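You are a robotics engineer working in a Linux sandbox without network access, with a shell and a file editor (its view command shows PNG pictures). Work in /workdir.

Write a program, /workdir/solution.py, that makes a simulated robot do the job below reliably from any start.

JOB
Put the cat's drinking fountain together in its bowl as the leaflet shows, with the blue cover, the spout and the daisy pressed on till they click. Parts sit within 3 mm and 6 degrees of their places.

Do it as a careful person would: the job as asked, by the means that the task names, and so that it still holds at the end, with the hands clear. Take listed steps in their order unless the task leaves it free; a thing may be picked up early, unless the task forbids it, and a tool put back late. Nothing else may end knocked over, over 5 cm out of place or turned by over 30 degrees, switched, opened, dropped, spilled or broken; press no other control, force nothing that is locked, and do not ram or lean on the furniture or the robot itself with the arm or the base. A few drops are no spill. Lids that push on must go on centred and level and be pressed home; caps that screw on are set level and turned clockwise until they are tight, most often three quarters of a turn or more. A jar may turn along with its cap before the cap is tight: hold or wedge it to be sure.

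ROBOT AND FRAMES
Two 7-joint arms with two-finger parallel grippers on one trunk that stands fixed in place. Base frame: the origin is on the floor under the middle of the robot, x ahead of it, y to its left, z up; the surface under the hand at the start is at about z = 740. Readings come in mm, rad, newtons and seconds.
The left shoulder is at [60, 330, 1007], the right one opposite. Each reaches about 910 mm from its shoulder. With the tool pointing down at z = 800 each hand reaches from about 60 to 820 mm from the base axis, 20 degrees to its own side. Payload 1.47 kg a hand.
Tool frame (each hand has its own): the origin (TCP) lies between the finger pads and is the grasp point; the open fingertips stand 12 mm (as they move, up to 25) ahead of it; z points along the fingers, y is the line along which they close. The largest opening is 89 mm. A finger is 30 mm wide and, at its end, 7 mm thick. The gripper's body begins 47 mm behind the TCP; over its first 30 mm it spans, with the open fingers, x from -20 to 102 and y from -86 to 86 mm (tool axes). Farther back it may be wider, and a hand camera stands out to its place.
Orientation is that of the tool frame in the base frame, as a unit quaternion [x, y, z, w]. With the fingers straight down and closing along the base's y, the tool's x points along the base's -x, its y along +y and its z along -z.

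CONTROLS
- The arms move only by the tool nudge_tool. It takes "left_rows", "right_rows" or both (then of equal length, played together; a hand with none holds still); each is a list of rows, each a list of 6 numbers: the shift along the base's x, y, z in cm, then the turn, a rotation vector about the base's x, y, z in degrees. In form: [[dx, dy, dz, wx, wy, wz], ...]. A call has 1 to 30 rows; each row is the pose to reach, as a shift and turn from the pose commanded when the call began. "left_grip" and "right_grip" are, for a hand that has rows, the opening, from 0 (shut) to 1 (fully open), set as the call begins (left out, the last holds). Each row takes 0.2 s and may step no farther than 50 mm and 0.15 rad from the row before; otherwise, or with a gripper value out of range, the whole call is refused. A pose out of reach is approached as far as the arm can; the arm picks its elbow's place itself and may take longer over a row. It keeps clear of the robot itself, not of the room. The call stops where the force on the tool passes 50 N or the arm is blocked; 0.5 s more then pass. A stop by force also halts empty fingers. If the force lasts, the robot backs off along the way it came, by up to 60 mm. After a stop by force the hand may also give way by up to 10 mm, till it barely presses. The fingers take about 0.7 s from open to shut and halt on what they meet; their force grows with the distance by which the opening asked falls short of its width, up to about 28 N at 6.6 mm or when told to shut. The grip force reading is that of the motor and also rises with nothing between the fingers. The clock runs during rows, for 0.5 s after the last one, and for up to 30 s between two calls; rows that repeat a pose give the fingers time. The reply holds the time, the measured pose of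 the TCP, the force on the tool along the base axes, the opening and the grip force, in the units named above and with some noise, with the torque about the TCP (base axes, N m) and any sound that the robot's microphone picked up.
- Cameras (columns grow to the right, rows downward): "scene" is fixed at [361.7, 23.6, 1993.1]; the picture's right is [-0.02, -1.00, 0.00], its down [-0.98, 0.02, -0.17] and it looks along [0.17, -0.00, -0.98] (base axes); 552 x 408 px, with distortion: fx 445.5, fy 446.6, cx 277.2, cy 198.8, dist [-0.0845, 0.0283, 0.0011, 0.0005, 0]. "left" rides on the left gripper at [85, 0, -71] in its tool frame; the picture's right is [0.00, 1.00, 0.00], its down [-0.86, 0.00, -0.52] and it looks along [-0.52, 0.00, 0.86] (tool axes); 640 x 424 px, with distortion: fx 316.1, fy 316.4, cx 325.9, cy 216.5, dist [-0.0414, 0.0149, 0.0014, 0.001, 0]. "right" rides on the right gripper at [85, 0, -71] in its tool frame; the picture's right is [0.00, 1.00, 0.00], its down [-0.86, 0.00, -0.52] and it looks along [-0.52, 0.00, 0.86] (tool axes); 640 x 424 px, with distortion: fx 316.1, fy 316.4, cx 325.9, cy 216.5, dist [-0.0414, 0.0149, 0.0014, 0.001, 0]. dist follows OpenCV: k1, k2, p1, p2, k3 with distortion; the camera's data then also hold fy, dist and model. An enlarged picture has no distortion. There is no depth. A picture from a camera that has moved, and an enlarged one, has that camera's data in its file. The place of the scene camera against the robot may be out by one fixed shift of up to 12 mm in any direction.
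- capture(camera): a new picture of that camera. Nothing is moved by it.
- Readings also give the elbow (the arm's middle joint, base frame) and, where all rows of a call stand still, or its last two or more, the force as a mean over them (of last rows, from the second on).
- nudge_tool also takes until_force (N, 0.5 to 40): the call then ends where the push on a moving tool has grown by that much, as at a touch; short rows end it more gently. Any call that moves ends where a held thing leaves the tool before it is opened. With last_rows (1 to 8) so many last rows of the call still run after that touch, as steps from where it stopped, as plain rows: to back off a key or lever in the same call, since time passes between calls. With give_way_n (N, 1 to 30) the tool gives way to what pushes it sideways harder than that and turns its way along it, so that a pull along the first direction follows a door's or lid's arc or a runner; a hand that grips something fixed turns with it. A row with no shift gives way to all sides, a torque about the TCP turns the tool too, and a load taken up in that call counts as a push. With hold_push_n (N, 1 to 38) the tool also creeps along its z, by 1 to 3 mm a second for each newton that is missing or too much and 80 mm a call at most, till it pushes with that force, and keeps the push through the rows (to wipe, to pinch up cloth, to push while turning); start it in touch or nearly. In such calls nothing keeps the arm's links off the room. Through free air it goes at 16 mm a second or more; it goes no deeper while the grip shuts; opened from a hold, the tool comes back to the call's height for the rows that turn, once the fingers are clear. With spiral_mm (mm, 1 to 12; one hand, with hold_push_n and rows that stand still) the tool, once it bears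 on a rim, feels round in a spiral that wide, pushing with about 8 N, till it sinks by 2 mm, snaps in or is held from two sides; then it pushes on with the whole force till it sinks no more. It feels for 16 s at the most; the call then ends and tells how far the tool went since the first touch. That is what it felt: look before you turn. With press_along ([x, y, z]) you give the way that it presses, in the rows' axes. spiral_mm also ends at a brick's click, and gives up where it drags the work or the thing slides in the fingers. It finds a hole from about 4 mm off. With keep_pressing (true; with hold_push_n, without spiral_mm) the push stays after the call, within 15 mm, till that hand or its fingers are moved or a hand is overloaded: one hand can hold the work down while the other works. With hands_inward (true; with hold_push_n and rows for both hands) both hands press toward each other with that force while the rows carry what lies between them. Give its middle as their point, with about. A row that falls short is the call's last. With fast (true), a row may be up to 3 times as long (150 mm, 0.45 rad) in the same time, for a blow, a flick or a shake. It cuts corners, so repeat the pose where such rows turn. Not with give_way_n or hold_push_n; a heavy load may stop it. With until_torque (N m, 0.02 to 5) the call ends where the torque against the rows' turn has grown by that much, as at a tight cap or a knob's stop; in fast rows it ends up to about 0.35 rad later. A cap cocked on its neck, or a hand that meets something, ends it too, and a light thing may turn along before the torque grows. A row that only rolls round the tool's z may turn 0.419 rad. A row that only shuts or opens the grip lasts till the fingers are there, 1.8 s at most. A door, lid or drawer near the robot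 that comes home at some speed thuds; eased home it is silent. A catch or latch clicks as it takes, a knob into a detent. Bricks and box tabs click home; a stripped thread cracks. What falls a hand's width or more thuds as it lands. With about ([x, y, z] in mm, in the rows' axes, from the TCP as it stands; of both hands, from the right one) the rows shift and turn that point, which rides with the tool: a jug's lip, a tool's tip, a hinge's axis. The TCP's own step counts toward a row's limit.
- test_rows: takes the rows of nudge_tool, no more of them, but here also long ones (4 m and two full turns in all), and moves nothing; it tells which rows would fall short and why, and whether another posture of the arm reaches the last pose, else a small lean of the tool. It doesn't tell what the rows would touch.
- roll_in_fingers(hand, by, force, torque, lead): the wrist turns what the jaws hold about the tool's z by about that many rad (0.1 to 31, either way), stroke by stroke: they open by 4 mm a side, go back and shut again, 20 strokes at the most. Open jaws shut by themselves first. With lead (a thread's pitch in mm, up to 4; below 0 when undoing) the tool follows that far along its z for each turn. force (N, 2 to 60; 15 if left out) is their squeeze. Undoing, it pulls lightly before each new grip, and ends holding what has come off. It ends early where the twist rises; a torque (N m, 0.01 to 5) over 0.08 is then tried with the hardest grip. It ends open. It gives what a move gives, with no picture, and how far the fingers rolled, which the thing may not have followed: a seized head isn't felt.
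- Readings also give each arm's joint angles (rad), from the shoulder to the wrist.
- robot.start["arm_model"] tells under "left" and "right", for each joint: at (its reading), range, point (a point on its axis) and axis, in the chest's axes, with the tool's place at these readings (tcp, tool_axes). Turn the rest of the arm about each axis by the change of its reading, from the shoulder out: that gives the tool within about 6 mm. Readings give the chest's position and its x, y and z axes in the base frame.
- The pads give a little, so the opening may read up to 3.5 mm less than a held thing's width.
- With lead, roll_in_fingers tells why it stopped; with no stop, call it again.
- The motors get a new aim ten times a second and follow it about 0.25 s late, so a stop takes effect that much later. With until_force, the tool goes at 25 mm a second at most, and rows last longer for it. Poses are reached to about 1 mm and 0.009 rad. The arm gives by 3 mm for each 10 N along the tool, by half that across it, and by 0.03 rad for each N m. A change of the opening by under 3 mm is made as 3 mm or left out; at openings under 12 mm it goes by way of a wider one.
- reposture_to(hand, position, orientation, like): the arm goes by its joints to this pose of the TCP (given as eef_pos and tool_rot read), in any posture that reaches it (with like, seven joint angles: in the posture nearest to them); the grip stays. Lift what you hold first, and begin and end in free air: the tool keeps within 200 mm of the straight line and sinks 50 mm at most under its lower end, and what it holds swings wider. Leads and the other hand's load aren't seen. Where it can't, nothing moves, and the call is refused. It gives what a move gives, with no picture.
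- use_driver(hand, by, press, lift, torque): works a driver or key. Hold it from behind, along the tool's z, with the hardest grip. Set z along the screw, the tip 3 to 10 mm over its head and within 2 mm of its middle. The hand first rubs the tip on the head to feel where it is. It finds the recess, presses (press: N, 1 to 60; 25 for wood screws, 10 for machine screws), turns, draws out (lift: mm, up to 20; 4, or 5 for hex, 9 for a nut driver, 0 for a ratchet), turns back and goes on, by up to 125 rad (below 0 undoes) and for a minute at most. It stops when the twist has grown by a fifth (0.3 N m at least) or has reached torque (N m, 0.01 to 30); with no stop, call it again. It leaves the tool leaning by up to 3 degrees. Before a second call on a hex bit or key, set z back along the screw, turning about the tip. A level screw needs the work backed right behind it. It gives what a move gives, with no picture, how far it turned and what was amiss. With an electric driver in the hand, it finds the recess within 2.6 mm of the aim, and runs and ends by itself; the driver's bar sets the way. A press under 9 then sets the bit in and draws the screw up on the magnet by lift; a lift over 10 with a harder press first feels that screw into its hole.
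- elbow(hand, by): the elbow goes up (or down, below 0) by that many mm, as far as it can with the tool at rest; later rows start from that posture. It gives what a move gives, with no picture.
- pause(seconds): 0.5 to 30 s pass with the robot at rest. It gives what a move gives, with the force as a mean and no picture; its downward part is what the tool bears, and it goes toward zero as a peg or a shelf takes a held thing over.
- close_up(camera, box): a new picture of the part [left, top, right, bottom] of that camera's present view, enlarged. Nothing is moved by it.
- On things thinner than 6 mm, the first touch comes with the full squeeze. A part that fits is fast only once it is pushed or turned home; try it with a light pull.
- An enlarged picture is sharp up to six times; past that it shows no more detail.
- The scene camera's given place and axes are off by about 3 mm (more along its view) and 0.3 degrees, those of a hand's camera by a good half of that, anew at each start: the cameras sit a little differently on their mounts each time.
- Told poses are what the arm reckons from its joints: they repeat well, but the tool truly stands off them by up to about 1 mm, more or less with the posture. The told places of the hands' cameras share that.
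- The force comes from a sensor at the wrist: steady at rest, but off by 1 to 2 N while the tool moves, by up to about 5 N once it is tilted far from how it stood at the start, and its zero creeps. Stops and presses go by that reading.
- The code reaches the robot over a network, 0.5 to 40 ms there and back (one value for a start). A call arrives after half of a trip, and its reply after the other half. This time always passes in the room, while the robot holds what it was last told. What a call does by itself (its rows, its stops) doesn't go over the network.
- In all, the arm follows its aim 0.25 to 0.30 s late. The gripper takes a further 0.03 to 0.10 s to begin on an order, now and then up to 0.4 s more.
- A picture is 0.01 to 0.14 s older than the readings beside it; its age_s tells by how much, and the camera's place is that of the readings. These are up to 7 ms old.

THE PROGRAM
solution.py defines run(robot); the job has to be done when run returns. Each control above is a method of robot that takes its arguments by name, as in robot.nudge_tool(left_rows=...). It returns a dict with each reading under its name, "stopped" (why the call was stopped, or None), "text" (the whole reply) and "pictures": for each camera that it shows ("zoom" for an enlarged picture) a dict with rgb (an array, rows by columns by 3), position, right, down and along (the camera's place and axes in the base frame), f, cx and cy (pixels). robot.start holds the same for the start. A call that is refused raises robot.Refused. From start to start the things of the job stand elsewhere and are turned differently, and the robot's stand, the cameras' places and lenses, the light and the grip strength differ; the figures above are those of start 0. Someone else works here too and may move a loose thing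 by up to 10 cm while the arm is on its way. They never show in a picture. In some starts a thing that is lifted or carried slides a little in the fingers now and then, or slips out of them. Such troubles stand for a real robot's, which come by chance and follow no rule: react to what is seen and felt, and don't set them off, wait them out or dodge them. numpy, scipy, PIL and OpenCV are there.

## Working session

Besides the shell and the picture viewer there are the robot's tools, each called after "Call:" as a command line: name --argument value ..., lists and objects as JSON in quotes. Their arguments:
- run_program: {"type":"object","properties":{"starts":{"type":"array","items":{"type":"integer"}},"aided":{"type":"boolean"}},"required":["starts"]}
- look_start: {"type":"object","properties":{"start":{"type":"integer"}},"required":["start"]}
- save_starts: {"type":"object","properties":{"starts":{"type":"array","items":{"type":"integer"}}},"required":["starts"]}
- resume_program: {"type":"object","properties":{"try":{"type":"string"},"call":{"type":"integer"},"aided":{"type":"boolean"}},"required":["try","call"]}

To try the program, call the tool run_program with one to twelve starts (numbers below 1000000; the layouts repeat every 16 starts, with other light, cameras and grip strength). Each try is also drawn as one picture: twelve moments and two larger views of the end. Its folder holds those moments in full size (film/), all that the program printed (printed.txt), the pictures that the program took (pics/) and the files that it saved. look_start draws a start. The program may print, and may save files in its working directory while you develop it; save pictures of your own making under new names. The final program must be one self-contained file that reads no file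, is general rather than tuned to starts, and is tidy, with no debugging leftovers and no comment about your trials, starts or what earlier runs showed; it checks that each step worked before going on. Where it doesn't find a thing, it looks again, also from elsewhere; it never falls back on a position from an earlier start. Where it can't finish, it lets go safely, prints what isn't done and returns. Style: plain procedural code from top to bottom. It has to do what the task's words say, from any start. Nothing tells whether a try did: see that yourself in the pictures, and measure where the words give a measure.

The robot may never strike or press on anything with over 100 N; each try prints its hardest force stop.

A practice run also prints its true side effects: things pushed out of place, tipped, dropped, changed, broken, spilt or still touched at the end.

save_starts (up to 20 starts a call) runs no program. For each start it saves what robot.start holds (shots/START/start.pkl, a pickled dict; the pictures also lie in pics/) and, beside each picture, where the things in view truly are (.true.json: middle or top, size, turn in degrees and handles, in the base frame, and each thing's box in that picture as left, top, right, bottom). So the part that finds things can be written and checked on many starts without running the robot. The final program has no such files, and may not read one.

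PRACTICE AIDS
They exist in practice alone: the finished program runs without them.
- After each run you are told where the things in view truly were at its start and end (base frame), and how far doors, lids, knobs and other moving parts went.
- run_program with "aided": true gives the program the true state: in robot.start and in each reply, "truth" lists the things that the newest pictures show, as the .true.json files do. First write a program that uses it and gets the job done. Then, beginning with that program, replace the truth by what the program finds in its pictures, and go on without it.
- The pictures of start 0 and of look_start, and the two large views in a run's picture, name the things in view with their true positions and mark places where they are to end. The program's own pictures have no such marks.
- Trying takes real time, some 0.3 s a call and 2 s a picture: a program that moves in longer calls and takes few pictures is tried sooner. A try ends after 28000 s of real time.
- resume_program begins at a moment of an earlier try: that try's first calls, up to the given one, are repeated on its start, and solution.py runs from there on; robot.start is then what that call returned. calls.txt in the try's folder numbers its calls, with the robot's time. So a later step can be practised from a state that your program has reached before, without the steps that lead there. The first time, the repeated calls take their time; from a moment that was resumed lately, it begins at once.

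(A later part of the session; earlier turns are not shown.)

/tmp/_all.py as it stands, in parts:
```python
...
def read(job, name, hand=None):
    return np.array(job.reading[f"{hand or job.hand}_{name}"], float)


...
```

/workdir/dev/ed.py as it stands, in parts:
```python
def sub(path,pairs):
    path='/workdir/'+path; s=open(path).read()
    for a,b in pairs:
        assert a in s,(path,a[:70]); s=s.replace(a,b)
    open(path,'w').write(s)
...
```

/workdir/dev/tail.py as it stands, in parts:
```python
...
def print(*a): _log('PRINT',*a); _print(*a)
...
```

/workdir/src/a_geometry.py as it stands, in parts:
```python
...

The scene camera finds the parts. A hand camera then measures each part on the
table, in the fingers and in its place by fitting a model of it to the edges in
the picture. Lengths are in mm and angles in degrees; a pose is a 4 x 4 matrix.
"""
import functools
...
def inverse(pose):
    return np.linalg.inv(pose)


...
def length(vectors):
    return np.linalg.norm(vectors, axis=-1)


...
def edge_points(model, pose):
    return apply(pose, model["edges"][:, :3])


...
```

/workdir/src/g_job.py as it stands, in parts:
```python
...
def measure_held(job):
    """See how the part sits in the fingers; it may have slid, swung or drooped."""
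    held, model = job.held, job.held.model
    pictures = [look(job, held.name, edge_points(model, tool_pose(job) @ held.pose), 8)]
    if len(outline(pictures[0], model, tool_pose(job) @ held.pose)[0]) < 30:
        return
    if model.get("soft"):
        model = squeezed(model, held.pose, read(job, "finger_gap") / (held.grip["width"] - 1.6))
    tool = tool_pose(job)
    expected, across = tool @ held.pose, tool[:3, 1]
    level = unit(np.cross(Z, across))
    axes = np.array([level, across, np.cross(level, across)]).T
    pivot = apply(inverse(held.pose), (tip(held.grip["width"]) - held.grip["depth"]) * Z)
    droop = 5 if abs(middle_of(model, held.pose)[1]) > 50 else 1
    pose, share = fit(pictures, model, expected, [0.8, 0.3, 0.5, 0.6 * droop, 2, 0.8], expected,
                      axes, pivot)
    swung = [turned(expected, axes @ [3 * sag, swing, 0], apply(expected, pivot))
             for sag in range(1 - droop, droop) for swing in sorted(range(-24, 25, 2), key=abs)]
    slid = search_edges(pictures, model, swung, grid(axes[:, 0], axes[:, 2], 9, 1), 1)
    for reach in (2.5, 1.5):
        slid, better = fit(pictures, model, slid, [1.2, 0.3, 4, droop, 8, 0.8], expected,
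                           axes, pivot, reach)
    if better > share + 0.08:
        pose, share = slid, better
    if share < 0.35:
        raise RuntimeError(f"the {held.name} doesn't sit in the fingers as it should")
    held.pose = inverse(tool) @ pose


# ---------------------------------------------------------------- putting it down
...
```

```bash
cd /workdir && cat > dev/dish_stat2.py <<'E'
import glob,re,sys,numpy as np
np.set_printoptions(precision=1,suppress=True,linewidth=200)
def vec(l,key):
    m=re.search(key+r'\s*\[([^\]]*)\]',l); return np.array([float(x) for x in m[1].replace(',',' ').split()]) if m else None
R={}
for f in sorted(glob.glob('/workdir/runs/0[2-9]*/log.txt')):
    if f.split('/')[3]<'021' or f.split('/')[3]<(sys.argv[1:] or ['0'])[0]: continue
    for seg in open(f).read().split(' PART ')[1:]:
        if not seg.startswith('dish') or 'eased' not in seg: continue
        L=seg.split('\n'); k=[i for i,l in enumerate(L) if 'lowered to' in l][0]
        t=[i for i,l in enumerate(L) if ' took ' in l][0]
        H=[l for l in L[t:k] if ' held ' in l and 'moved' in l]; sp=[l for l in L[t:k] if 'measure spout' in l and 'true d' in l]
        if not sp or 'true d' not in H[-1]: continue
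        rep=[l for l in L[t:k] if ' reply ' in l]
        if not rep: continue
        tcp=vec(rep[-1],'reply'); c=np.array([float(x) for x in re.search(r'\[([^\]]*)\] yaw',sp[-1])[1].split()])
        r=(c-tcp)[:2]; r/=np.hypot(*r); s=np.sign(vec(L[t],'in hand')[1]); xh=s*np.array([-r[1],r[0]])
        hz=lambda m: m[0]*xh+(s*m[1]*.927+m[2]*.375)*r
        mv=[hz(vec(l,'moved')) for l in H]; h=vec(H[-1],'true d')
        post=[l for l in L[k:] if 'measure spout' in l and 'true d' in l]
        if not post: continue
        tip=vec(sp[-1],'true d'); prior=vec(sp[0],'true d')-vec(sp[0],'moved')[:2]; v=vec(post[0],'true d')
        loc=lambda e: np.array([e@xh,e@r])
        los=np.array([-85,127.]); los/=np.hypot(*los); 
        for hn,he in (('final',h),('first',h-sum(mv[1:])),('grip',h-sum(mv))):
            for sn,se in (('tip',tip),('prior',prior),('vert',v),('tip+vert',(tip+v)/2),('tip+prior',(tip+prior)/2),('all',(tip+v+prior)/3)):
                R.setdefault((hn,sn),[]).append(loc(he-se))
        print(f.split('/')[3],s,'moves',*[loc(m) for m in mv],'| final-vert',loc(h-v),'tip-vert',loc(tip-v))
for k,X in R.items():
    X=np.array(X); print(k,len(X),'mean',X.mean(0).round(2),'sd',X.std(0).round(2),'rms %.2f'%np.sqrt((X**2).sum(1).mean()),np.sort(np.hypot(*X.T))[-4:])
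E
python3 dev/dish_stat2.py
```

```text
022_start1 1.0 moves [ 0.2 -0.4] [-0.2 -0.1] [ 0.1 -0.1] [ 0.1 -0.1] | final-vert [0.1 0.6] tip-vert [-0.4  0.9]
022_start2 -1.0 moves [ 0.1 -0.4] [ 0. -0.] [ 0.3 -0.2] [ 0.1 -0.1] | final-vert [1.2 0.3] tip-vert [0.  0.5]
022_start7 1.0 moves [-0.4 -0.6] [-0.2 -0.1] [ 0.2 -0.1] [-0.  -0.1] | final-vert [ 0.7 -0.7] tip-vert [-0.6  0.7]
023_start10 1.0 moves [ 1.2 -0.6] [ 0.7 -1.2] [-0.  -0.1] [-0.  -0.1] | final-vert [ 2.1 -2.2] tip-vert [ 0.3 -0.1]
023_start11 1.0 moves [ 0.1 -0.6] [ 0.  -0.1] [-0.  -0.1] [ 0.1 -0.1] | final-vert [ 1.7 -0.4] tip-vert [1.8 1.7]
023_start15 1.0 moves [ 0.1 -0.3] [-0. -0.] [ 0.  -0.1] [-0.  -0.1] | final-vert [0.2 0.9] tip-vert [-0.4  0.8]
023_start6 1.0 moves [ 0.4 -0.3] [-0.  -0.1] [ 0.1 -0.1] [ 0.  -0.1] | final-vert [ 0.3 -0.6] tip-vert [0.2 0.8]
023_start8 -1.0 moves [ 0.3 -0.3] [-0.  -0.1] [ 0.6 -0.2] [ 0.1 -0. ] | final-vert [0.2 0.1] tip-vert [0.5 1. ]
023_start9 -1.0 moves [ 0.4 -0.4] [-0.1  0. ] [-0.   0.1] [0.  0.1] | final-vert [-0.3  0.8] tip-vert [-0.5  1.2]
024_start1 1.0 moves [ 0.7 -0.4] [-0.1 -0.1] [ 0.  -0.1] [ 0.1 -0.1] | final-vert [0.  0.1] tip-vert [-0.1  1.1]
024_start2 1.0 moves [ 1.4 -0.3] [ 0.  -0.2] [ 0.1 -0.1] [ 0.  -0.1] | final-vert [0.3 0.7] tip-vert [-0.3  0.5]
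024_start4 1.0 moves [ 0.3 -0.3] [-0.  -0.1] [ 0.1 -0. ] [-0.  -0.1] | final-vert [ 1.3 -1.2] tip-vert [0.3 0.3]
024_start8 -1.0 moves [ 0.4 -0.3] [-0.1 -0.1] [-0.  -0.1] [ 0.  -0.1] | final-vert [-0.4  0.2] tip-vert [-0.4  0.7]
026_start6 -1.0 moves [ 1.2 -0.4] [ 0.3 -0.1] [-0.  -0.1] [0.1 0.1] | final-vert [-0.1  0.9] tip-vert [-0.9  0.9]
030_start100 1.0 moves [-0.6 -0.2] [ 0.8 -1. ] [ 0.1 -0.1] [ 0.1 -0.1] | final-vert [ 1.6 -2.9] tip-vert [-0.2 -1.2]
030_start101 1.0 moves [ 0.4 -0.2] [ 0.7 -1.1] [ 0.1 -0.1] [ 0.1 -0.1] | final-vert [ 0.5 -0.7] tip-vert [-0.8  0.6]
030_start102 1.0 moves [ 0.7 -0.5] [ 0.1 -0.3] [ 0.1 -0.1] [ 0.1 -0.1] | final-vert [ 1.2 -0.3] tip-vert [-0.8  0.6]
030_start103 1.0 moves [-0.3 -0.4] [ 0.  -0.2] [ 0.2 -0.2] [ 0.2 -0.1] | final-vert [ 0.8 -0. ] tip-vert [-0.4  0.6]
031_start104 1.0 moves [ 1.  -0.5] [-0.2 -0.1] [ 0.1 -0.1] [ 0.1 -0.1] | final-vert [ 0.3 -0.6] tip-vert [-0.3  0.7]
031_start110 1.0 moves [-0.5 -0.3] [-0.  -0.1] [ 0. -0.] [ 0.  -0.1] | final-vert [1.1 0.5] tip-vert [-0.3  0.9]
033_start109 1.0 moves [-0.8 -0.2] [-0.  -0.1] [ 0.1 -0.1] [ 0.  -0.1] | final-vert [-0.   0.7] tip-vert [0.4 0. ]
034_start113 1.0 moves [ 1.  -0.3] [ 0.7 -1.1] [ 0.  -0.2] [ 0.1 -0.1] | final-vert [ 0.7 -1.4] tip-vert [ 0.2 -0.3]
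034_start114 1.0 moves [ 0.5 -0.3] [-0.  -0.1] [ 0.1 -0.1] [-0. -0.] | final-vert [0.9 0.6] tip-vert [-0.1  0.8]
034_start115 1.0 moves [-0.  -0.6] [-0.1 -0.1] [ 0.1 -0.1] [-0.  -0.1] | final-vert [0.2 0.9] tip-vert [-0.3  0.9]
034_start120 1.0 moves [ 0.8 -0.3] [-0.1 -0.1] [ 0.1 -0.1] [ 0.  -0.1] | final-vert [-0.   0.1] tip-vert [0.5 2.2]
034_start121 1.0 moves [ 0.2 -0.4] [ 0.3 -0.3] [ 0.3 -0.4] [ 0.1 -0.3] | final-vert [ 0.2 -0.5] tip-vert [-0.1  0.8]
034_start122 1.0 moves [ 1.  -0.5] [ 0.5 -0.4] [ 0.1 -0.4] [ 0.1 -0.3] | final-vert [ 3.3 -2.3] tip-vert [2.  0.4]
034_start123 -1.0 moves [ 1.3 -0.5] [-0.2 -0. ] [ 0. -0.] [ 0. -0.] | final-vert [0.5 0.5] tip-vert [-0.6  1.6]
036_start2001 1.0 moves [ 0.8 -0.4] [-0.1 -0.1] [ 0.1 -0.1] [ 0.1 -0.1] | final-vert [ 0.3 -0.8] tip-vert [-0.7  1.7]
036_start2003 1.0 moves [ 1.1 -0.8] [ 0.1 -0.3] [ 0.1 -0.2] [ 0.1 -0.1] | final-vert [0.3 0.4] tip-vert [0.2 0.3]
041_start2001 1.0 moves [ 0.5 -0.5] [ 0.  -0.2] [ 0.1 -0.2] [ 0.1 -0.1] | final-vert [0.6 0.6] tip-vert [0.2 2.3]
041_start2002 1.0 moves [ 0.4 -0.4] [ 0.  -0.2] [ 0.  -0.1] [ 0.  -0.1] | final-vert [0.4 0.3] tip-vert [-0.4  0.8]
041_start3006 1.0 moves [-1.  -0.5] [ 0.8 -1.2] [-0.  -0.1] [ 0.1 -0.1] | final-vert [ 1.5 -0.8] tip-vert [0.6 0.3]
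041_start3039 1.0 moves [ 0.6 -0.7] [-0.3  0. ] [-0. -0.] [0.1 0.1] | final-vert [0.5 0.3] tip-vert [-0.6  0.8]
041_start3044 1.0 moves [ 0.4 -0.3] [ 0.8 -1.1] [ 0.  -0.2] [ 0.  -0.1] | final-vert [ 4.3 -1.2] tip-vert [2.1 1.1]
041_start3047 1.0 moves [ 0.1 -0.2] [-0.1 -0.1] [ 0.1 -0.1] [ 0.9 -1.2] | final-vert [ 0.5 -0.5] tip-vert [0.2 1.1]
041_start3049 1.0 moves [ 0.6 -0.2] [-0.1 -0. ] [ 0.1 -0.1] [-0. -0.] | final-vert [-0.3  0.1] tip-vert [-0.1  0.5]
041_start3056 1.0 moves [ 0.5 -0.3] [-0.  -0.2] [ 0.2 -0.1] [ 0.  -0.1] | final-vert [0.4 0. ] tip-vert [-0.4  1. ]
('final', 'tip') 38 mean [ 0.7 -1. ] sd [0.7 0.8] rms 1.60 [2.8 2.8 2.9 3.1]
('final', 'prior') 38 mean [0.2 0.1] sd [0.9 1. ] rms 1.36 [2.1 2.2 2.4 2.9]
('final', 'vert') 38 mean [ 0.7 -0.2] sd [0.9 0.9] rms 1.50 [3.  3.3 4.  4.5]
('final', 'tip+vert') 38 mean [ 0.7 -0.6] sd [0.7 0.8] rms 1.43 [2.8 2.9 3.4 3.7]
('final', 'tip+prior') 38 mean [ 0.4 -0.5] sd [0.7 0.8] rms 1.26 [2.  2.3 2.4 3. ]
('final', 'all') 38 mean [ 0.5 -0.4] sd [0.7 0.8] rms 1.25 [2.3 2.5 2.8 3.3]
('first', 'tip') 38 mean [ 0.5 -0.4] sd [0.6 0.7] rms 1.16 [1.8 1.8 1.8 2.5]
('first', 'prior') 38 mean [-0.1  0.6] sd [0.8 0.9] rms 1.35 [2.  2.4 2.7 2.7]
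('first', 'vert') 38 mean [0.4 0.3] sd [0.8 0.7] rms 1.21 [1.6 1.8 2.8 3.5]
('first', 'tip+vert') 38 mean [ 0.5 -0.1] sd [0.6 0.6] rms 1.01 [1.5 1.6 2.1 2.5]
('first', 'tip+prior') 38 mean [0.2 0.1] sd [0.6 0.7] rms 0.98 [1.4 1.6 1.7 1.8]
('first', 'all') 38 mean [0.3 0.2] sd [0.6 0.7] rms 0.94 [1.3 1.5 1.6 1.9]
('grip', 'tip') 38 mean [ 0.1 -0.1] sd [0.8 0.7] rms 1.10 [1.9 1.9 1.9 2. ]
('grip', 'prior') 38 mean [-0.5  1. ] sd [1.  0.9] rms 1.76 [2.7 2.9 3.1 3.2]
('grip', 'vert') 38 mean [0.1 0.7] sd [1.  0.7] rms 1.42 [1.9 2.2 2.2 3.2]
('grip', 'tip+vert') 38 mean [0.1 0.3] sd [0.8 0.6] rms 1.11 [1.6 1.9 2.  2.1]
('grip', 'tip+prior') 38 mean [-0.2  0.5] sd [0.9 0.7] rms 1.24 [2.  2.1 2.1 2.2]
('grip', 'all') 38 mean [-0.1  0.6] sd [0.8 0.7] rms 1.20 [1.8 2.  2.  2.1]
```

```bash
cd /workdir && cat > dev/slid_stat.py <<'E'
import glob,re,sys
for f in sorted(glob.glob('/workdir/runs/0[2-9]*/log.txt')):
    if f.split('/')[3]<'021': continue
    for seg in open(f).read().split(' PART ')[1:]:
        m=re.search(r' took (\w+)',seg)
        if not m or m[1]!=sys.argv[1]: continue
        for l in seg.split('\n'):
            q=re.findall(r'q ([\d.]+)',l)
            if ' held #' in l and len(q)==3 and float(q[2])>float(q[0])+0.05: print(f.split('/')[3],q[0],q[2],l[l.index('moved'):])
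E
python3 dev/slid_stat.py dish; echo; python3 dev/slid_stat.py tray
```

```text
023_start10 0.64 0.77 moved [ 0.7 -1.  -0.7] [ 0.8  0.6 -0.1] gap 4.8 | true d [0.1 2.1] z 914.0 yaw -122.0 tilt 1
023_start13 0.41 0.81 moved [-0.3 -1.2  1.3] [1.  0.2 0. ] gap 4.0 | true d [1.4 0.7] z 890.0 yaw 36.0 tilt 1
023_start3 0.29 0.73 moved [1.2 1.9 1.6] [-1.8  0.   0.1] gap 3.5 | true d [ 1.3 -0.6] z 886.0 yaw 83.0 tilt 2
023_start3 0.63 0.73 moved [-0.9  0.2  1.8] [-0.1  0.3 -0.1] gap 3.5 | true d [1.4 0.5] z 862.0 yaw 128.0 tilt 0
023_start8 0.64 0.75 moved [0.6 0.3 0.1] [ 0.   1.1 -0. ] gap 4.8 | true d [ 1.3 -0.6] z 877.0 yaw -90.0 tilt 0
024_start8 0.63 0.70 moved [-0.1  0.3  0.4] [-0.3 -0.3  0.1] gap 4.8 | true d [ 0.6 -0.7] z 916.0 yaw -92.0 tilt 0
026_start6 0.71 0.82 moved [1.2 0.7 0.7] [-0.7  0.6  0.3] gap 4.8 | true d [ 0.6 -1.6] z 890.0 yaw 62.0 tilt 0
028_start1 0.73 0.79 moved [0.4 0.3 0.5] [-0.2  0.   0.2] gap 4.8 | true d [0.7 1. ] z 850.0 yaw -47.0 tilt 0
028_start6 0.71 0.85 moved [ 0.5 -0.8  0.8] [0.4 0.6 0. ] gap 4.8 | true d [ 0.3 -0. ] z 851.0 yaw 152.0 tilt 0
028_start6 0.67 0.78 moved [1.5 1.  0.3] [-0.9  1.2  0.2] gap 4.8 | true d [ 1.  -0.1] z 850.0 yaw 151.0 tilt 0
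028_start9 0.41 0.71 moved [3.  0.9 0.3] [-0.6  1.4  0.7] gap 4.4 | true d [1.1 0.3] z 849.0 yaw 63.0 tilt 0
028_start9 0.21 0.67 moved [0.5 3.2 7.9] [-3.3  1.3 -0.2] gap 4.4 | true d [1.  1.1] z 830.0 yaw 63.0 tilt 5
030_start100 0.70 0.78 moved [ 0.8 -0.9 -0.5] [ 0.8  0.8 -0.1] gap 4.3 | true d [-0.9  2.1] z 915.0 yaw 94.0 tilt 1
030_start101 0.70 0.79 moved [ 0.7 -0.9 -0.6] [ 0.8  0.7 -0. ] gap 4.9 | true d [0.5 0.7] z 914.0 yaw 47.0 tilt 1
032_start107 0.20 0.71 moved [ 0.7 -3.5 10.6] [ 3.9  0.2 -0.2] gap 4.0 | true d [ 1.6 -3.9] z 875.0 yaw 174.0 tilt 4
033_start109 0.47 0.78 moved [-0.8 -1.3  2.7] [1.2 0.  0.3] gap 4.1 | true d [ 0.6 -0.2] z 888.0 yaw 35.0 tilt 1
034_start113 0.70 0.78 moved [ 0.7 -1.  -0.5] [ 0.8  0.6 -0.1] gap 4.8 | true d [0.4 2.7] z 915.0 yaw 136.0 tilt 0
034_start121 0.70 0.78 moved [ 0.3 -0.4  0.3] [0.3 0.4 0. ] gap 4.4 | true d [0.  0.7] z 913.0 yaw 109.0 tilt 1
034_start122 0.29 0.77 moved [ 0.2  3.2 -6.9] [-4.6  0.1 -0. ] gap 4.5 | true d [-0.7  2.2] z 852.0 yaw -121.0 tilt 5
034_start123 0.68 0.76 moved [-0.   0.1  0.2] [-0.1 -0.  -0. ] gap 4.0 | true d [1.3 1.3] z 861.0 yaw -127.0 tilt 1
036_start2003 0.33 0.76 moved [ 1.1 -1.6  1.9] [ 1.1  0.6 -0.2] gap 4.1 | true d [ 0.2 -0.3] z 888.0 yaw 84.0 tilt 1
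041_start2002 0.77 0.84 moved [ 0.4 -0.5  0.1] [ 0.   0.1 -0.1] gap 4.9 | true d [ 1.4 -0.5] z 892.0 yaw -105.0 tilt 0
041_start3006 0.64 0.72 moved [ 0.8 -1.  -0.6] [ 0.9  0.7 -0.1] gap 4.4 | true d [0.4 1.8] z 914.0 yaw 66.0 tilt 1
041_start3044 0.62 0.73 moved [ 0.8 -1.  -0.5] [ 0.8  0.7 -0.1] gap 4.3 | true d [0.4 2.1] z 913.0 yaw 95.0 tilt 1
041_start3044 0.24 0.73 moved [ 0.1  4.2 -8. ] [-6.   0.4  0.1] gap 4.0 | true d [0.3 2.3] z 847.0 yaw 94.0 tilt 7
041_start3047 0.75 0.81 moved [-0.1 -0.2  0.3] [ 0.2 -0.2 -0. ] gap 4.8 | true d [0.4 0.5] z 916.0 yaw -72.0 tilt 0
041_start3047 0.72 0.80 moved [ 0.1 -0.2  0.1] [0.2 0.1 0. ] gap 4.8 | true d [-0.1 -0.3] z 877.0 yaw -72.0 tilt 0
041_start3047 0.67 0.76 moved [ 0.9 -0.9 -1.1] [ 0.8  0.7 -0.1] gap 4.8 | true d [-0.2  0.9] z 863.0 yaw -72.0 tilt 0
041_start3049 0.71 0.78 moved [-0.  -0.1  0.2] [0.1 0.  0. ] gap 4.3 | true d [0.4 1.1] z 863.0 yaw 109.0 tilt 0

023_start9 0.76 0.98 moved [-0.9 -0.1  3.2] [-0.3 -3.9 -0.4] gap 2.8 | true d [-0.   0.5] z 879.0 yaw 83.0 tilt 4
033_start109 0.74 0.93 moved [-0.4 -0.   1.4] [ 0.1 -2.4 -0.1] gap 2.7 | true d [-0.2 -1.4] z 882.0 yaw 176.0 tilt 3
033_start109 0.76 0.97 moved [-1.4 -0.   3.7] [-0.  -4.5 -0.1] gap 2.7 | true d [ 0.6 -0.6] z 904.0 yaw -91.0 tilt 4
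034_start122 0.43 0.98 moved [-1.3 -0.1  5.9] [ 0.  -7.  -0.1] gap 2.9 | true d [ 0.1 -0.7] z 899.0 yaw 91.0 tilt 7
041_start2001 0.79 0.98 moved [-0.5 -0.   2.3] [-0.  -2.7  0. ] gap 2.8 | true d [ 0.6 -0.1] z 859.0 yaw -88.0 tilt 2
```

```bash
cd /workdir && sed -i "s/mv=\[hz(vec(l,'moved')) for l in H\]; h=vec(H\[-1\],'true d')/mv=[hz(vec(l,'moved')) for l in H]; h=vec(H[-1],'true d'); fix=sum((m+0.15*r)*(m@xh>0.6 and m@r<-0.9) for m in mv[1:])/; s/(('final',h),/(('final',h),('fixed',h-fix),/" dev/dish_stat2.py && python3 dev/dish_stat2.py | grep "^('fi"
```

```text
('final', 'tip') 38 mean [ 0.7 -1. ] sd [0.7 0.8] rms 1.60 [2.8 2.8 2.9 3.1]
('final', 'prior') 38 mean [0.2 0.1] sd [0.9 1. ] rms 1.36 [2.1 2.2 2.4 2.9]
('final', 'vert') 38 mean [ 0.7 -0.2] sd [0.9 0.9] rms 1.50 [3.  3.3 4.  4.5]
('final', 'tip+vert') 38 mean [ 0.7 -0.6] sd [0.7 0.8] rms 1.43 [2.8 2.9 3.4 3.7]
('final', 'tip+prior') 38 mean [ 0.4 -0.5] sd [0.7 0.8] rms 1.26 [2.  2.3 2.4 3. ]
('final', 'all') 38 mean [ 0.5 -0.4] sd [0.7 0.8] rms 1.25 [2.3 2.5 2.8 3.3]
('fixed', 'tip') 38 mean [ 0.6 -0.8] sd [0.6 0.8] rms 1.38 [2.1 2.2 2.8 2.9]
('fixed', 'prior') 38 mean [0.  0.2] sd [0.8 0.9] rms 1.23 [1.9 1.9 2.2 2.4]
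('fixed', 'vert') 38 mean [ 0.6 -0. ] sd [0.8 0.8] rms 1.27 [1.8 2.1 3.5 4. ]
('fixed', 'tip+vert') 38 mean [ 0.6 -0.4] sd [0.7 0.7] rms 1.18 [1.8 1.8 2.5 3.4]
('fixed', 'tip+prior') 38 mean [ 0.3 -0.3] sd [0.6 0.8] rms 1.05 [1.7 1.7 1.9 2.4]
('fixed', 'all') 38 mean [ 0.4 -0.2] sd [0.6 0.7] rms 1.01 [1.4 1.6 2.1 2.8]
('first', 'tip') 38 mean [ 0.5 -0.4] sd [0.6 0.7] rms 1.16 [1.8 1.8 1.8 2.5]
('first', 'prior') 38 mean [-0.1  0.6] sd [0.8 0.9] rms 1.35 [2.  2.4 2.7 2.7]
('first', 'vert') 38 mean [0.4 0.3] sd [0.8 0.7] rms 1.21 [1.6 1.8 2.8 3.5]
('first', 'tip+vert') 38 mean [ 0.5 -0.1] sd [0.6 0.6] rms 1.01 [1.5 1.6 2.1 2.5]
('first', 'tip+prior') 38 mean [0.2 0.1] sd [0.6 0.7] rms 0.98 [1.4 1.6 1.7 1.8]
('first', 'all') 38 mean [0.3 0.2] sd [0.6 0.7] rms 0.94 [1.3 1.5 1.6 1.9]
```

```bash
cd /workdir && cat dev/ed.py && python3 - <<'E'
exec(open('dev/ed.py').read())
sub('src/g_job.py',[('''    """See how the part sits in the fingers; it may have slid, swung or drooped."""
''','''    """See how the part sits in the fingers; it may have slid, swung or drooped.

    A wide part is seen at so flat an angle that only a clear change is believed.
    """
'''),
('''    if better > share + 0.08:
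        pose, share = slid, better
''','''    if better > share + (0.18 if model["wide"] else 0.08):
        pose, share = slid, better
'''),
('''    held.pose = inverse(tool) @ pose

''','''    moved = length(edge_points(model, pose) - edge_points(model, expected)).max()
    if moved > 1.2 or not model["wide"]:
        held.pose = inverse(tool) @ pose

''')])
sub('src/a_geometry.py',[('''The scene camera finds the parts. A hand camera then measures each part on the
table, in the fingers and in its place by fitting a model of it to the edges in
the picture. Lengths are in mm and angles in degrees; a pose is a 4 x 4 matrix.
''','''The parts are found in a plan view, from the scene camera or else from the hands.
A hand camera then measures each part on the table, in the fingers and in its place
by fitting a model of it to the edges in the picture. Lengths are in mm and angles
in degrees; a pose is a 4 x 4 matrix.
''')])
E
sh dev/build.sh; cat src/d_spot.py
```

```text
def sub(path,pairs):
    path='/workdir/'+path; s=open(path).read()
    for a,b in pairs:
        assert a in s,(path,a[:70]); s=s.replace(a,b)
    open(path,'w').write(s)
def put(path,start,end,text):
    path='/workdir/'+path; s=open(path).read(); a=s.index(start); b=s.index(end,a+1) if end else len(s)
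    open(path,'w').write(s[:a]+text+s[b:])
1852 solution.py


# ---------------------------------------------------------------- finding things by colour

def plan_view(pictures):
    """Pictures from one place, joined to a view straight down on the table at 1 px a mm."""
    eye = pictures[0]["pose"][:3, 3]
    x, y = np.mgrid[1020:270:-1, 680:-680:-1]
    rgb, seen = np.zeros(x.shape + (3,), np.float32), np.zeros(x.shape, bool)
    for picture in pictures:
        pixels = project(picture, np.dstack([x, y, 0 * x + TABLE]))
        inside = within(picture, pixels)
        rgb[inside], seen = sample(picture["rgb"], pixels)[inside], seen | inside
    data = dict(rgb=rgb, f=eye[2] - TABLE, cx=680 - eye[1], cy=1020 - eye[0])
    view = as_picture(data, frame(eye, 180 * unit(X - Y)))
    return dict(view, seen=seen, shares=colour_shares(rgb, seen))


def ramp(value, low, high):
    return np.clip((value - low) / (high - low), 0, 1)


def colour_shares(rgb, seen):
    """For each colour, how much each pixel looks like it, judged against the wood."""
    logs = np.log(cv2.GaussianBlur(rgb, (0, 0), 0.7) + 6)
    tints = np.dstack([logs[..., 2] - logs[..., 0], logs[..., 1]])
    usual = np.median(tints[seen], 0)
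    plain = np.float32(seen & np.all(np.abs(tints - usual) < [0.15, 0.4], -1))[..., None]
    sums = cv2.blur(np.float32(np.dstack([(tints - usual) * plain, plain])), (121, 121))
    blueness, light = np.moveaxis(tints - usual - sums[..., :2] / (sums[..., 2:] + 0.02), -1, 0)
    blue = ramp(blueness, 0.55, 0.75)
    yellow = ramp(blueness, -0.25, -0.5)
    dark = ramp(light, -0.45, -0.7) * (1 - blue)
    pale = ramp(blueness, 0.08, 0.2) * (1 - blue - dark)
    wood = np.clip(1 - blue - yellow - dark - pale, 0, 1)
    shares = np.float32([wood, dark, pale, blue, yellow])
    shares[1:] = 0.75 * shares[1:] + 0.25 * (1 - wood)
    shares *= seen
    shares[WOOD] += ~seen
    return shares


def footprint(view, model, pose, step, border):
    """Points that the camera would see of the thing and of the table round it, with colours."""
    eye, reach = view["pose"][:3, 3], np.hypot(model["radius"], model["height"] / 2) + border
    rays = middle_of(model, pose) + grid(X, Y, reach, step) - eye
    rays *= (TABLE - eye[2]) / rays[:, 2:]
    hits = first_hits(model, pose, eye, eye + rays)
    way, side = hits.min(0), int(round(np.sqrt(len(rays))))
    apart = cv2.distanceTransform(np.uint8(way > 1.1).reshape(side, side), cv2.DIST_L2, 3).ravel()
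    keep = (way <= 1.1) | ((apart * step > 0.3 * border) & (apart * step <= border))
    colours = np.where(way <= 1.1, model["solids"][hits.argmin(0), 9], WOOD)
    return (eye + rays * np.minimum(way, 1)[:, None])[keep], colours[keep].astype(int)


def colour_match(view, model, pose, shifts):
    """How well the thing's colours agree with the view at each shift, from 0 to 1."""
    size = max(model["radius"], 0.3 * model["height"])
    points, colours = footprint(view, model, pose, 0.7 + size / 18, 5 + size / 12)
    logs = []
    for colour in np.unique(colours):
        some = points[colours == colour]
        if len(some) >= 0.02 * len(points):
            some = some[np.random.default_rng(0).permutation(len(some))[:100]]
            pixels = project(view, some + shifts[:, None])
            logs.append(np.log(sample(view["shares"][colour], pixels).mean(1) + 0.01))
    return np.exp(np.mean(logs, 0))


def match_at(view, model, ways, spot):
    """How well a thing, resting in one of these ways, explains a patch seen at this spot."""
    eye, step = view["pose"][:3, 3], 1 + model["radius"] / 25
    shifts, score, best = grid(X, Y, 5 * step, step), 0.0, None
    round_look = model is BOWL or model is TRAY
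    for rest in ways:
        middle = middle_of(model, rest)
        place = eye + (spot - eye) * (eye[2] - middle[2]) / (eye[2] - spot[2])
        for pose in turns_of(model, shifted(rest, place - middle), 360 if round_look else 15):
            scores = colour_match(view, model, pose, shifts)
            if scores.max() > score:
                score, best = scores.max(), shifted(pose, shifts[scores.argmax()])
    if score < 0.55:
        return 0.0, best
    best = search_edges([view], model, turns_of(model, best, 12), grid(X, Y, 6 + 2.5 * step, 2), 2)
    best = search_edges([view], model, turns_of(model, best, 4), grid(X, Y, 3, 1), 1)
    best, share = fit([view], model, best, [3, 3, 0.1, 0.1, 0.1, 10], reach=3)
    return score * (0.5 + share), best


def patches(view, least):
    """The spots on the table where something that wide, or wider, covers the wood."""
    depth = cv2.distanceTransform(np.uint8(view["shares"][WOOD] < 0.5), cv2.DIST_L2, 3)
    _, _, sizes, middles = cv2.connectedComponentsWithStats(np.uint8(depth > least / 2))
    return [np.array([1020 - row, 680 - column, TABLE])
            for size, (column, row) in zip(sizes[1:, 4], middles[1:]) if size > 20]


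def blank_out(view, mask):
    mask = cv2.dilate(np.uint8(mask), np.ones((7, 7))) > 0
    view["shares"][:, mask] = np.float32([[0.8]] + [[0.1]] * 4)


def tick_off(views, model, pose):
    """Blank out a thing that has been found."""
    for view in views:
        hull = cv2.convexHull(np.int32(project(view, footprint(view, model, pose, 1.5, 0)[0])))
        blank_out(view, cv2.fillConvexPoly(np.zeros(view["seen"].shape, np.uint8), hull, 1))


def surroundings(view):
    """What isn't wood and reaches out of the view: the room, and things that are cut off."""
    other = np.pad((view["shares"][WOOD] < 0.5) | ~view["seen"], 1, constant_values=True)
    other[:, :50] = other[:, -50:] = True
    labels = cv2.connectedComponents(np.uint8(other))[1]
    return labels[1:-1, 1:-1] == labels[0, 0]


def share_out(views, ways, least):
    """Give each patch to the thing that explains it best. Ways tells how each may lie."""
    found, matches = {}, {}
    while len(found) < len(ways):
        spots = [(k, *np.round(spot)) for k, view in enumerate(views)
                 for spot in patches(view, least)]
        keys = [(name, *spot) for name in ways if name not in found for spot in spots]
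        for name, k, *spot in set(keys) - set(matches):
            matches[name, k, *spot] = match_at(views[k], MODELS[name], ways[name], np.array(spot))
        key = max(keys, key=lambda key: matches[key][0], default=None)
        if key is None or matches[key][0] < 0.45:
            break
        found[key[0]] = matches[key][1]
        tick_off(views, MODELS[key[0]], found[key[0]])
    return found


def spot_things(views, ways, earlier, placed):
    """Find these things in plan views, first where they lay earlier; also the room round them."""
    found = {name: pose for name, pose in earlier.items() if name in placed or any(
        colour_match(view, MODELS[name], pose, grid(X, Y, 4, 2)).max() > 0.6 for view in views)}
    for name, pose in found.items():
        tick_off(views, MODELS[name], pose)
    sought = {name: ways[name] for name in ways if name not in found}
    wide = {name: sought.pop(name) for name in list(sought) if MODELS[name]["wide"]}
    found |= share_out(views, wide, 50)
    rooms = [surroundings(view) for view in views]
    for view, room in zip(views, rooms):
        blank_out(view, room)
    room = np.all(rooms, 0) & np.any([view["seen"] for view in views], 0)
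    return found | share_out(views, sought, 4), room
```

Call:
run_program --starts '[3044,122,100,113,101,10]' --aided true

```text
start 3044: the program ran to its end; ended at 1049 s after 565 calls; force stops 0; side effects: none; picture: runs/048_start3044/film.png
truly, at the start (base frame, mm): cordless pump motor middle [734.0, 253.0, 756.0], turned 92.0 degrees; pump rotor middle [409.0, 125.0, 753.0], turned -124.0 degrees; foam ring middle [374.0, -137.0, 749.0], turned 86.0 degrees; filter tray middle [735.0, 455.0, 753.0], turned -118.0 degrees; carbon filter middle [520.0, 306.0, 752.0], turned 153.0 degrees; carbon filter middle [473.0, -308.0, 752.0], turned 60.0 degrees; drinking dish middle [769.0, -249.0, 748.0], turned 64.0 degrees; rotor cover middle [470.0, 121.0, 753.0], turned -130.0 degrees; riser spout middle [568.0, -75.0, 779.0], turned -117.0 degrees; plastic daisy middle [435.0, -28.0, 754.0], turned -57.0 degrees; fountain bowl middle [630.0, 100.0, 785.0], turned -90.0 degrees
truly, at the end (base frame, mm): cordless pump motor middle [629.0, 101.0, 764.0], turned 90.0 degrees; pump rotor middle [629.0, 100.0, 775.0], turned 147.0 degrees; foam ring middle [630.0, 101.0, 787.0], turned 146.0 degrees; filter tray middle [629.0, 100.0, 813.0], turned -89.0 degrees; carbon filter middle [629.0, 142.0, 815.0], turned 91.0 degrees; drinking dish middle [629.0, 100.0, 838.0], turned 95.0 degrees; rotor cover middle [629.0, 101.0, 792.0], turned -139.0 degrees; riser spout middle [629.0, 101.0, 832.0], turned -117.0 degrees; plastic daisy middle [629.0, 101.0, 875.0], turned -30.0 degrees
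Setback: the rotor doesn't go into its place.
The fountain is together.

start 122: the program ran to its end; ended at 744 s after 441 calls; force stops 0; side effects: none; picture: runs/048_start122/film.png
truly, at the start (base frame, mm): cordless pump motor middle [364.0, 338.0, 756.0], turned 150.0 degrees; pump rotor middle [460.0, 135.0, 753.0], turned -130.0 degrees; foam ring middle [477.0, 45.0, 749.0], turned 62.0 degrees; filter tray middle [733.0, 398.0, 753.0], turned 36.0 degrees; carbon filter middle [512.0, 386.0, 752.0], turned 30.0 degrees; carbon filter middle [443.0, -281.0, 752.0], turned -170.0 degrees; drinking dish middle [695.0, -283.0, 748.0], turned -167.0 degrees; rotor cover middle [842.0, 82.0, 753.0], turned -58.0 degrees; riser spout middle [767.0, 2.0, 779.0], turned -96.0 degrees; plastic daisy middle [578.0, -86.0, 754.0], turned -166.0 degrees; fountain bowl middle [630.0, 100.0, 785.0], turned -90.0 degrees
truly, at the end (base frame, mm): cordless pump motor middle [629.0, 99.0, 764.0], turned 90.0 degrees; pump rotor middle [629.0, 98.0, 775.0], turned -158.0 degrees; foam ring middle [630.0, 100.0, 787.0], turned 92.0 degrees; filter tray middle [630.0, 99.0, 813.0], turned 91.0 degrees; carbon filter middle [630.0, 56.0, 815.0], turned -90.0 degrees; carbon filter middle [629.0, 141.0, 815.0], turned 91.0 degrees; drinking dish middle [630.0, 99.0, 838.0], turned -121.0 degrees; rotor cover middle [629.0, 99.0, 792.0], turned -72.0 degrees; riser spout middle [629.0, 99.0, 832.0], turned -95.0 degrees; plastic daisy middle [629.0, 99.0, 875.0], turned -149.0 degrees
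The fountain is together.

start 100: the program ran to its end; ended at 846 s after 498 calls; force stops 0; side effects: none; picture: runs/048_start100/film.png
truly, at the start (base frame, mm): cordless pump motor middle [734.0, 254.0, 756.0], turned 92.0 degrees; pump rotor middle [409.0, 125.0, 753.0], turned -124.0 degrees; foam ring middle [374.0, -136.0, 749.0], turned 86.0 degrees; filter tray middle [735.0, 455.0, 753.0], turned -118.0 degrees; carbon filter middle [520.0, 307.0, 752.0], turned 153.0 degrees; carbon filter middle [473.0, -307.0, 752.0], turned 60.0 degrees; drinking dish middle [769.0, -248.0, 748.0], turned 64.0 degrees; rotor cover middle [470.0, 121.0, 753.0], turned -130.0 degrees; riser spout middle [568.0, -74.0, 779.0], turned -117.0 degrees; plastic daisy middle [435.0, -28.0, 754.0], turned -57.0 degrees; fountain bowl middle [630.0, 100.0, 785.0], turned -90.0 degrees
truly, at the end (base frame, mm): cordless pump motor middle [630.0, 100.0, 764.0], turned 90.0 degrees; pump rotor middle [631.0, 100.0, 775.0], turned -149.0 degrees; foam ring middle [631.0, 100.0, 787.0], turned 146.0 degrees; filter tray middle [630.0, 100.0, 813.0], turned -89.0 degrees; carbon filter middle [631.0, 141.0, 815.0], turned 90.0 degrees; drinking dish middle [630.0, 99.0, 838.0], turned 99.0 degrees; rotor cover middle [630.0, 100.0, 792.0], turned -130.0 degrees; riser spout middle [630.0, 100.0, 832.0], turned -100.0 degrees; plastic daisy middle [630.0, 100.0, 875.0], turned -30.0 degrees
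Setback: the dish slipped out of the fingers.
Setback: the daisy is no longer where it was.
The fountain is together.

start 113: the program ran to its end; ended at 831 s after 483 calls; force stops 0; side effects: none; picture: runs/048_start113/film.png
truly, at the start (base frame, mm): cordless pump motor middle [435.0, -12.0, 756.0], turned -124.0 degrees; pump rotor middle [570.0, 207.0, 753.0], turned -173.0 degrees; foam ring middle [465.0, -128.0, 749.0], turned 32.0 degrees; filter tray middle [732.0, 307.0, 753.0], turned -95.0 degrees; carbon filter middle [368.0, 253.0, 752.0], turned -97.0 degrees; carbon filter middle [506.0, -360.0, 752.0], turned 146.0 degrees; drinking dish middle [751.0, -349.0, 748.0], turned 91.0 degrees; rotor cover middle [814.0, -72.0, 753.0], turned -102.0 degrees; riser spout middle [751.0, -51.0, 779.0], turned -56.0 degrees; plastic daisy middle [707.0, 162.0, 754.0], turned -147.0 degrees; fountain bowl middle [630.0, 0.0, 785.0], turned -90.0 degrees
truly, at the end (base frame, mm): cordless pump motor middle [629.0, 0.0, 764.0], turned -90.0 degrees; pump rotor middle [630.0, 0.0, 775.0], turned 151.0 degrees; foam ring middle [629.0, 0.0, 787.0], turned 14.0 degrees; filter tray middle [629.0, 1.0, 813.0], turned -89.0 degrees; carbon filter middle [630.0, -40.0, 815.0], turned -88.0 degrees; carbon filter middle [629.0, 43.0, 815.0], turned 92.0 degrees; drinking dish middle [630.0, 0.0, 838.0], turned 123.0 degrees; plastic daisy middle [629.0, 0.0, 875.0], turned 91.0 degrees
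Setback: the tray is no longer where it was.
The fountain is together.

start 101: the program ran to its end; ended at 763 s after 449 calls; force stops 0; side effects: none; picture: runs/048_start101/film.png
truly, at the start (base frame, mm): cordless pump motor middle [608.0, 270.0, 756.0], turned -58.0 degrees; pump rotor middle [777.0, 176.0, 753.0], turned -129.0 degrees; foam ring middle [462.0, 102.0, 749.0], turned 110.0 degrees; filter tray middle [749.0, 474.0, 753.0], turned 1.0 degrees; carbon filter middle [407.0, 215.0, 752.0], turned -84.0 degrees; carbon filter middle [572.0, -231.0, 752.0], turned 22.0 degrees; drinking dish middle [788.0, -247.0, 748.0], turned 17.0 degrees; rotor cover middle [565.0, 457.0, 753.0], turned -37.0 degrees; riser spout middle [556.0, -38.0, 779.0], turned -101.0 degrees; plastic daisy middle [431.0, -55.0, 754.0], turned 44.0 degrees; fountain bowl middle [630.0, 100.0, 785.0], turned -90.0 degrees
truly, at the end (base frame, mm): cordless pump motor middle [630.0, 101.0, 764.0], turned -89.0 degrees; pump rotor middle [630.0, 100.0, 775.0], turned -150.0 degrees; foam ring middle [630.0, 100.0, 787.0], turned 155.0 degrees; filter tray middle [630.0, 101.0, 813.0], turned -91.0 degrees; carbon filter middle [629.0, 59.0, 815.0], turned -91.0 degrees; carbon filter middle [632.0, 142.0, 815.0], turned 89.0 degrees; drinking dish middle [630.0, 101.0, 838.0], turned 47.0 degrees; rotor cover middle [630.0, 101.0, 792.0], turned -52.0 degrees; riser spout middle [630.0, 101.0, 832.0], turned -86.0 degrees; plastic daisy middle [630.0, 101.0, 875.0], turned 90.0 degrees
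The fountain is together.

start 10: the program ran to its end; ended at 779 s after 463 calls; force stops 0; side effects: none; picture: runs/048_start10/film.png
truly, at the start (base frame, mm): cordless pump motor middle [364.0, 338.0, 756.0], turned 150.0 degrees; pump rotor middle [460.0, 135.0, 753.0], turned -130.0 degrees; foam ring middle [477.0, 46.0, 749.0], turned 62.0 degrees; filter tray middle [732.0, 398.0, 753.0], turned 36.0 degrees; carbon filter middle [512.0, 387.0, 752.0], turned 30.0 degrees; carbon filter middle [443.0, -281.0, 752.0], turned -170.0 degrees; drinking dish middle [695.0, -283.0, 748.0], turned -167.0 degrees; rotor cover middle [842.0, 82.0, 753.0], turned -58.0 degrees; riser spout middle [767.0, 3.0, 779.0], turned -96.0 degrees; plastic daisy middle [578.0, -86.0, 754.0], turned -166.0 degrees; fountain bowl middle [630.0, 100.0, 785.0], turned -90.0 degrees
truly, at the end (base frame, mm): cordless pump motor middle [630.0, 99.0, 764.0], turned 90.0 degrees; pump rotor middle [630.0, 99.0, 775.0], turned -148.0 degrees; foam ring middle [629.0, 99.0, 787.0], turned 93.0 degrees; filter tray middle [630.0, 100.0, 813.0], turned 91.0 degrees; carbon filter middle [630.0, 57.0, 815.0], turned -89.0 degrees; carbon filter middle [630.0, 142.0, 815.0], turned 91.0 degrees; drinking dish middle [629.0, 99.0, 838.0], turned -121.0 degrees; rotor cover middle [630.0, 99.0, 792.0], turned -72.0 degrees; plastic daisy middle [630.0, 99.0, 875.0], turned -148.0 degrees
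Setback: the first filter is no longer where it was.
The fountain is together.
```

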